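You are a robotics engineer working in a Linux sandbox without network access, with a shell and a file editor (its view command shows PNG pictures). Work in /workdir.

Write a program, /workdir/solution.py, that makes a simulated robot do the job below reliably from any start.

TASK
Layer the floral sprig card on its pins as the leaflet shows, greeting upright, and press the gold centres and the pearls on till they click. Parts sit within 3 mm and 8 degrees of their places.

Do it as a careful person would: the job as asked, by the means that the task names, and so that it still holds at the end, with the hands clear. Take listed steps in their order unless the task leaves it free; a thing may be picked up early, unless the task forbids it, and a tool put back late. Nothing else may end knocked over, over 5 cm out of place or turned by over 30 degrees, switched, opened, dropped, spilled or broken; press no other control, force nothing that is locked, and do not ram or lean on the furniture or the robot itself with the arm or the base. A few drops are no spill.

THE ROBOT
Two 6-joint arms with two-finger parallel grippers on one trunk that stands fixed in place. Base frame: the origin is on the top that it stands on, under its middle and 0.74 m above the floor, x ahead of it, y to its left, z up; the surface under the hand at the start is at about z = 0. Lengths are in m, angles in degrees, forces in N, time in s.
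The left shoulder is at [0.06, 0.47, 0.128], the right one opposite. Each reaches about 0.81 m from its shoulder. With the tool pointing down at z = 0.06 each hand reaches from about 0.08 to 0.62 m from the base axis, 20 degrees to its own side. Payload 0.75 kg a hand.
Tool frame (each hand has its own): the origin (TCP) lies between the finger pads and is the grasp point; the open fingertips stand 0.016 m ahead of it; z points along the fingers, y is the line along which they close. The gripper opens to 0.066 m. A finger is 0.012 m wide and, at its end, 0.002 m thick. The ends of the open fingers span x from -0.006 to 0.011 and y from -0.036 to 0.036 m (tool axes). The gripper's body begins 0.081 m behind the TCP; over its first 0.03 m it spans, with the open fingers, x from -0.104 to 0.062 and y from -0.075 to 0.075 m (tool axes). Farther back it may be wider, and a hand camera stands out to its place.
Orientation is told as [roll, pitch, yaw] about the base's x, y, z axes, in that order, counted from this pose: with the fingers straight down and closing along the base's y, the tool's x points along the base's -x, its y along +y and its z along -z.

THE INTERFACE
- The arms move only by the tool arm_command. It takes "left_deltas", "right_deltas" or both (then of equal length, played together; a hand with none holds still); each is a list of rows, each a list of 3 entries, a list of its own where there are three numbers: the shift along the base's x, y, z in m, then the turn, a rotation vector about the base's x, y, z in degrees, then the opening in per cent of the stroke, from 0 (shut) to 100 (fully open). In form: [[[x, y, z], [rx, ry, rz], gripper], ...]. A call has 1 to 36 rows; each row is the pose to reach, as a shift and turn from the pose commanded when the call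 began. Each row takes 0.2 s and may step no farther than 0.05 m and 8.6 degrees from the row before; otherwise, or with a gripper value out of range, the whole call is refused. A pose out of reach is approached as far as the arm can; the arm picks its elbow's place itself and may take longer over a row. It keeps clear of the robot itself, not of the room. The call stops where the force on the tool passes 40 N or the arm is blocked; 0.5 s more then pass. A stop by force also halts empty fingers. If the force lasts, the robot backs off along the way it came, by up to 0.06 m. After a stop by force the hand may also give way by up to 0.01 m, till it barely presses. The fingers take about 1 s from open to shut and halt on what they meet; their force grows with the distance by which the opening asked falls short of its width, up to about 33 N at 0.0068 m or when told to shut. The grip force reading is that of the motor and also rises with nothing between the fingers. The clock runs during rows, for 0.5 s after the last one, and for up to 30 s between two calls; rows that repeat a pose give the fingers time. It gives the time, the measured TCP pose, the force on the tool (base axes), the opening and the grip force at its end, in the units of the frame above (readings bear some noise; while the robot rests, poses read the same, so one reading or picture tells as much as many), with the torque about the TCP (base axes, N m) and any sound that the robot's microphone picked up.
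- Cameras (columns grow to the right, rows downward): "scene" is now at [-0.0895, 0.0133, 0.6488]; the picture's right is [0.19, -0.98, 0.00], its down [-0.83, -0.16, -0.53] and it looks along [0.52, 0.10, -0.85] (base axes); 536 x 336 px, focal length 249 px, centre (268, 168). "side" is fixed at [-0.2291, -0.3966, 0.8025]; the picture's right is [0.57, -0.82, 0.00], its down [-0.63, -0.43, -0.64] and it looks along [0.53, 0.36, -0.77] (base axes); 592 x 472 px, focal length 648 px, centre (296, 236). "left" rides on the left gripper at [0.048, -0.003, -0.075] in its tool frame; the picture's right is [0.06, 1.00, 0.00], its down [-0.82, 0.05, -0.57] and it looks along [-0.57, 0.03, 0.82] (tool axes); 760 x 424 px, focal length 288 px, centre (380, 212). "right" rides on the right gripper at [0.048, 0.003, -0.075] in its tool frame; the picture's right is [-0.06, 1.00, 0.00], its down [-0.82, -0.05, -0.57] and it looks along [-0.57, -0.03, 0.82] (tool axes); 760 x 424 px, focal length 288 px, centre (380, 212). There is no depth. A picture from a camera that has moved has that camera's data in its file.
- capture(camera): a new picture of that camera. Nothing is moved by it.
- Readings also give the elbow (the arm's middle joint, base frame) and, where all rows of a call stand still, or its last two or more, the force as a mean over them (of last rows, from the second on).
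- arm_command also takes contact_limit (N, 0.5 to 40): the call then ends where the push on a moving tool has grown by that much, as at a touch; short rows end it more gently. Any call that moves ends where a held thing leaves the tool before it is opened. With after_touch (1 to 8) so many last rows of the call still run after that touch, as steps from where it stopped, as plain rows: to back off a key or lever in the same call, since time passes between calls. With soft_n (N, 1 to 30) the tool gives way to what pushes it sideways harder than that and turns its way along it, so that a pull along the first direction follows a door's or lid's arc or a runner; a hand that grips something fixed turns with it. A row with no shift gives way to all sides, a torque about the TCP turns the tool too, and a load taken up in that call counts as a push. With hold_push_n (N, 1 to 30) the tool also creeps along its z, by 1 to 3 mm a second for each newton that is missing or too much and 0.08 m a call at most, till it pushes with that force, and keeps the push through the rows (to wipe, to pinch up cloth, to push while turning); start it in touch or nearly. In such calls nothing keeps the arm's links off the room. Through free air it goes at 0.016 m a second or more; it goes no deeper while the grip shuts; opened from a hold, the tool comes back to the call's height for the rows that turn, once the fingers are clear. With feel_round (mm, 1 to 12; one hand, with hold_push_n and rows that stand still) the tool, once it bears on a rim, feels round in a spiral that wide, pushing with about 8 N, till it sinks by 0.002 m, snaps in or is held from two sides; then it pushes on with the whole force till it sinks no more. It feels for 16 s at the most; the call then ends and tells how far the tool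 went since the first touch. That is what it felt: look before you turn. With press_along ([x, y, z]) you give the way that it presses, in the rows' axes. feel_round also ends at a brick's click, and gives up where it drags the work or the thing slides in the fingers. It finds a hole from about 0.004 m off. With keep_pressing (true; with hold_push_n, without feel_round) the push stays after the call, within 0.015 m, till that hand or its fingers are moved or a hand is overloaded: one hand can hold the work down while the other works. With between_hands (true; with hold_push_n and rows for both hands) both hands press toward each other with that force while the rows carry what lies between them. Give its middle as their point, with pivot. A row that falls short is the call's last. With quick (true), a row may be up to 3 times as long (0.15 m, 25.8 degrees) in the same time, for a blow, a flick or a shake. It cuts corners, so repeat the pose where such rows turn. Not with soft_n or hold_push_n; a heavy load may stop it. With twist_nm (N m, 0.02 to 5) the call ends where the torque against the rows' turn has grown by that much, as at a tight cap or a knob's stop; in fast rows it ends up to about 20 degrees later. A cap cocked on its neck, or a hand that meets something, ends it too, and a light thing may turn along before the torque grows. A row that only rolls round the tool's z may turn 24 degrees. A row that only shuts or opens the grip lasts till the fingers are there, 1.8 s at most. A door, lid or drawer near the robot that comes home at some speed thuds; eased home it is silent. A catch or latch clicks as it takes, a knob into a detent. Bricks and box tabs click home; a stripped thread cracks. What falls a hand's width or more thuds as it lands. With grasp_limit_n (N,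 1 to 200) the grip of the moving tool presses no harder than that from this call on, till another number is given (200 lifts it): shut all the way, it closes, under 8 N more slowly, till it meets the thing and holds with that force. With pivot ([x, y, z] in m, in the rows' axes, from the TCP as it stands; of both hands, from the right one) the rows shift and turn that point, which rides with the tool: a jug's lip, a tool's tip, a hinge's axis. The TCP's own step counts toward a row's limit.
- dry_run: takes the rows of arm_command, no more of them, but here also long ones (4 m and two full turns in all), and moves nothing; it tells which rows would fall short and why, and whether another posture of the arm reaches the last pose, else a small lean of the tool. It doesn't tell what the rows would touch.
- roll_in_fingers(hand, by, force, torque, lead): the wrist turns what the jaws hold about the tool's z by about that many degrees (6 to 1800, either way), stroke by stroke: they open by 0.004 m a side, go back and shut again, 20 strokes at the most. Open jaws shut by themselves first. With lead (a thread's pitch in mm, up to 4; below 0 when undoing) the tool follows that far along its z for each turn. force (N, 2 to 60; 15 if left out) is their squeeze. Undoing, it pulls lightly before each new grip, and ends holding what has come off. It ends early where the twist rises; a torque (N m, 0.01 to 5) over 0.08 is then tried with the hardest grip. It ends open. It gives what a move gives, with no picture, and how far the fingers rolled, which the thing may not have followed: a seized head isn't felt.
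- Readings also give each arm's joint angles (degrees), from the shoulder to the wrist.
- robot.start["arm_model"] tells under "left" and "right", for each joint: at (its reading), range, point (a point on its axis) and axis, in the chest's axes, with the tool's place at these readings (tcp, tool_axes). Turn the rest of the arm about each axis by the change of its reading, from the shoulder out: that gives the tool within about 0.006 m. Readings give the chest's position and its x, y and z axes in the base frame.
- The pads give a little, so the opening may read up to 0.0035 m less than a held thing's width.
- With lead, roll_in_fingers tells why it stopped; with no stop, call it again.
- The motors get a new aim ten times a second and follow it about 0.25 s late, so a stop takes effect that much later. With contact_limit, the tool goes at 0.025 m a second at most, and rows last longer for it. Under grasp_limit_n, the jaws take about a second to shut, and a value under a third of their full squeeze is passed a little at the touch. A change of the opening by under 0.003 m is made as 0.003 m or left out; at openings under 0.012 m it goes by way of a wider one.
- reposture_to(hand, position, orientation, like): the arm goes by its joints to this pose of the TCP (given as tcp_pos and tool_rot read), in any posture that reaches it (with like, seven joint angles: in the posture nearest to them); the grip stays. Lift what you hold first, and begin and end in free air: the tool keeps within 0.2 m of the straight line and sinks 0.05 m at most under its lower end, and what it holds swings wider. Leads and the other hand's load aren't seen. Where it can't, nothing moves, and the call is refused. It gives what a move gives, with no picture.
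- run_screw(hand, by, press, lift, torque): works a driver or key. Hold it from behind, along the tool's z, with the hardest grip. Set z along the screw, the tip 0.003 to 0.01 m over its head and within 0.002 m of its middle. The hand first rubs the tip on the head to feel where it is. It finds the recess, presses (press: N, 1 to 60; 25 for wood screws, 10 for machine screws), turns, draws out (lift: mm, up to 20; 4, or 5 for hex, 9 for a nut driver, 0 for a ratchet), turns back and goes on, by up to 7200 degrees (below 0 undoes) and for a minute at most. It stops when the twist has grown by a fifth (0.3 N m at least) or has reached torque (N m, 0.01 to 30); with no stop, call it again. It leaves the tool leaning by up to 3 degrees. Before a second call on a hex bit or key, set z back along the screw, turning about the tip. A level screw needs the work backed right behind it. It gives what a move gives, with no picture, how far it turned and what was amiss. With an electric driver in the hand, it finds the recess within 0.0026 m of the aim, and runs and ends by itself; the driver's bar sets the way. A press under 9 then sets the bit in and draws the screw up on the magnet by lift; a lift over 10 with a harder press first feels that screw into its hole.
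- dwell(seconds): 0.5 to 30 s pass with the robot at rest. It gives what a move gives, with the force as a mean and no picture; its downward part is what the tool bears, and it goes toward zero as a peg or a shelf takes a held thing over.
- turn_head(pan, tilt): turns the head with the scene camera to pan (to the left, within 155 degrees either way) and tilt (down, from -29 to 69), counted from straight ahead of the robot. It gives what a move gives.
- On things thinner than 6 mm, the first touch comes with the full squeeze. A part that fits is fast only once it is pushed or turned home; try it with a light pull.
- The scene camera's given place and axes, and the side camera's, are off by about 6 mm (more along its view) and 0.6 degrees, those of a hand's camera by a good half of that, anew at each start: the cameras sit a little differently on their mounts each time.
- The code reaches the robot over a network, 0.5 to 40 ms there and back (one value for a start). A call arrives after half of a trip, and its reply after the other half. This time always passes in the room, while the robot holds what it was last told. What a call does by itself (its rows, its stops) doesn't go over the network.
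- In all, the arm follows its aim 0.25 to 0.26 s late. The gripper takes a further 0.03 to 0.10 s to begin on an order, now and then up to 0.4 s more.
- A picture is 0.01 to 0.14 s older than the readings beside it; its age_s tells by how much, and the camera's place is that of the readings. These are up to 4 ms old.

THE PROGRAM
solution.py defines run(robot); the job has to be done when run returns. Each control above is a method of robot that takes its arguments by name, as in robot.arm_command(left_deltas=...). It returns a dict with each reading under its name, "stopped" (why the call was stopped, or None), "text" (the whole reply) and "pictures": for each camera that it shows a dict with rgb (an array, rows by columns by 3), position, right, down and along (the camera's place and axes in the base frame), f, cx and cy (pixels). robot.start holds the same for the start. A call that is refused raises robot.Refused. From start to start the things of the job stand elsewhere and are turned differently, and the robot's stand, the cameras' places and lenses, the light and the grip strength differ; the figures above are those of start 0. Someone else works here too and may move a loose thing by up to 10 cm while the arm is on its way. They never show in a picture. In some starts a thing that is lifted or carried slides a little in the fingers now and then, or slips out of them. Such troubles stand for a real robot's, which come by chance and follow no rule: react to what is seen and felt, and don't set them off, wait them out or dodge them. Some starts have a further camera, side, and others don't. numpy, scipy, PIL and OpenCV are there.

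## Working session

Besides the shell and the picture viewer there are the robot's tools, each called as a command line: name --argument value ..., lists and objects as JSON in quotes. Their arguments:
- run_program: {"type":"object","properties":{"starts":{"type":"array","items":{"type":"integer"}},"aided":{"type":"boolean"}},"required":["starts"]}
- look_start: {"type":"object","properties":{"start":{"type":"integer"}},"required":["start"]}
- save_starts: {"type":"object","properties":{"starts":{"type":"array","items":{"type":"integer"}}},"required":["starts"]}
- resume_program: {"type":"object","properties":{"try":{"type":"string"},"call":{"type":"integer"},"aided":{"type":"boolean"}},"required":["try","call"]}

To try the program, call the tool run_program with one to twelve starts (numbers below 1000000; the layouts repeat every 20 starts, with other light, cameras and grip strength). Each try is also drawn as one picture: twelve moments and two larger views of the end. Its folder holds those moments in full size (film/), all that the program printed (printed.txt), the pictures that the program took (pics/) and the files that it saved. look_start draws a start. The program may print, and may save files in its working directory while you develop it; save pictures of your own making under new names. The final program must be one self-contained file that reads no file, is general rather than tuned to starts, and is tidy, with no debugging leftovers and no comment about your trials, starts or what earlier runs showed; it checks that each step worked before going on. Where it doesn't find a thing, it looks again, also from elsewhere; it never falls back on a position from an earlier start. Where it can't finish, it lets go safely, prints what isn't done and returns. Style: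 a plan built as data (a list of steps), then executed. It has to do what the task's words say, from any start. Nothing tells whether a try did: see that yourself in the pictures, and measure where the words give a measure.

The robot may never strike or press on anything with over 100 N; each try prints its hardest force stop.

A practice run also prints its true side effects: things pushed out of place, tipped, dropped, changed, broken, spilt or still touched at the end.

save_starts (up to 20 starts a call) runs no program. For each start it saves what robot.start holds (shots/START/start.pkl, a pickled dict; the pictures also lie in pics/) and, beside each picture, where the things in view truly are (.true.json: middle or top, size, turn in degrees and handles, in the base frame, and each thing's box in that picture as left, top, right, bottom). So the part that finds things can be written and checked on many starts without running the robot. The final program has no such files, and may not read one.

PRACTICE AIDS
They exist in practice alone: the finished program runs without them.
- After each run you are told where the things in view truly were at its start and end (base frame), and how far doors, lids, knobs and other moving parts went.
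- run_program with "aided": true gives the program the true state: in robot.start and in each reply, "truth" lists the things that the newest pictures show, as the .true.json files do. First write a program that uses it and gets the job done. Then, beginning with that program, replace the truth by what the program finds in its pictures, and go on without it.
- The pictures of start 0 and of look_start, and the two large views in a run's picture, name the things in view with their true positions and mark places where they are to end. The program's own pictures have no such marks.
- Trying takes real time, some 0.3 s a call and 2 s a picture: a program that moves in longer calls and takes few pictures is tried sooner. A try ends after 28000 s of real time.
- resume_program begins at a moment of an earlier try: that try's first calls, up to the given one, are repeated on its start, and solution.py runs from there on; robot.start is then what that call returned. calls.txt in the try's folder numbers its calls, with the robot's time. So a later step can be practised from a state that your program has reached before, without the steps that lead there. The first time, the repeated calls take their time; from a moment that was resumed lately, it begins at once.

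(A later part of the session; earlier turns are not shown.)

View /workdir/v/last_end.png

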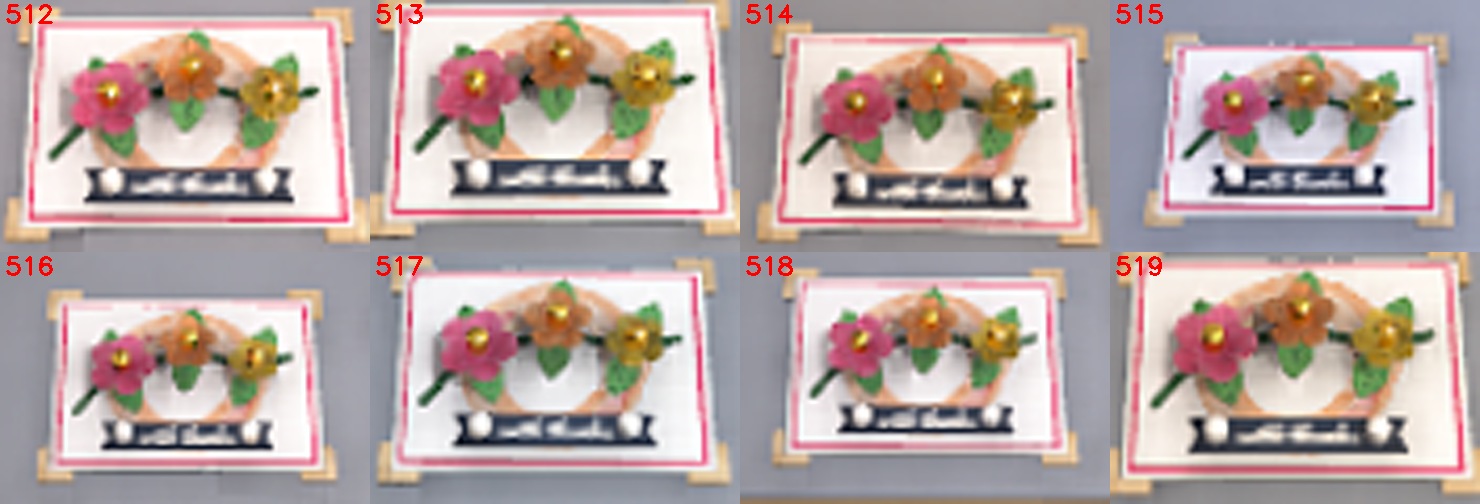

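View /workdir/v/m13.png

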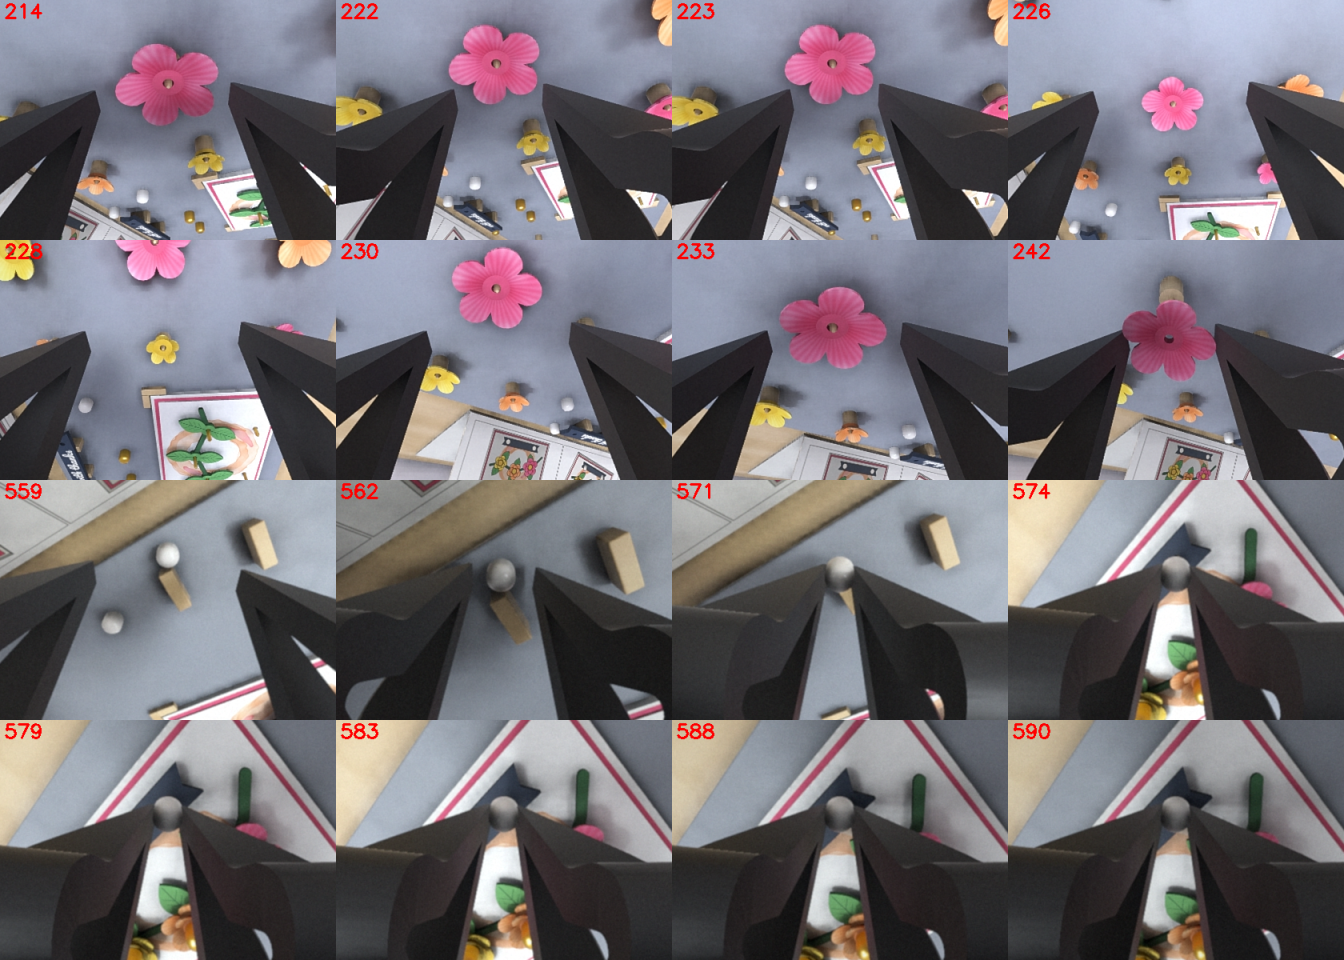

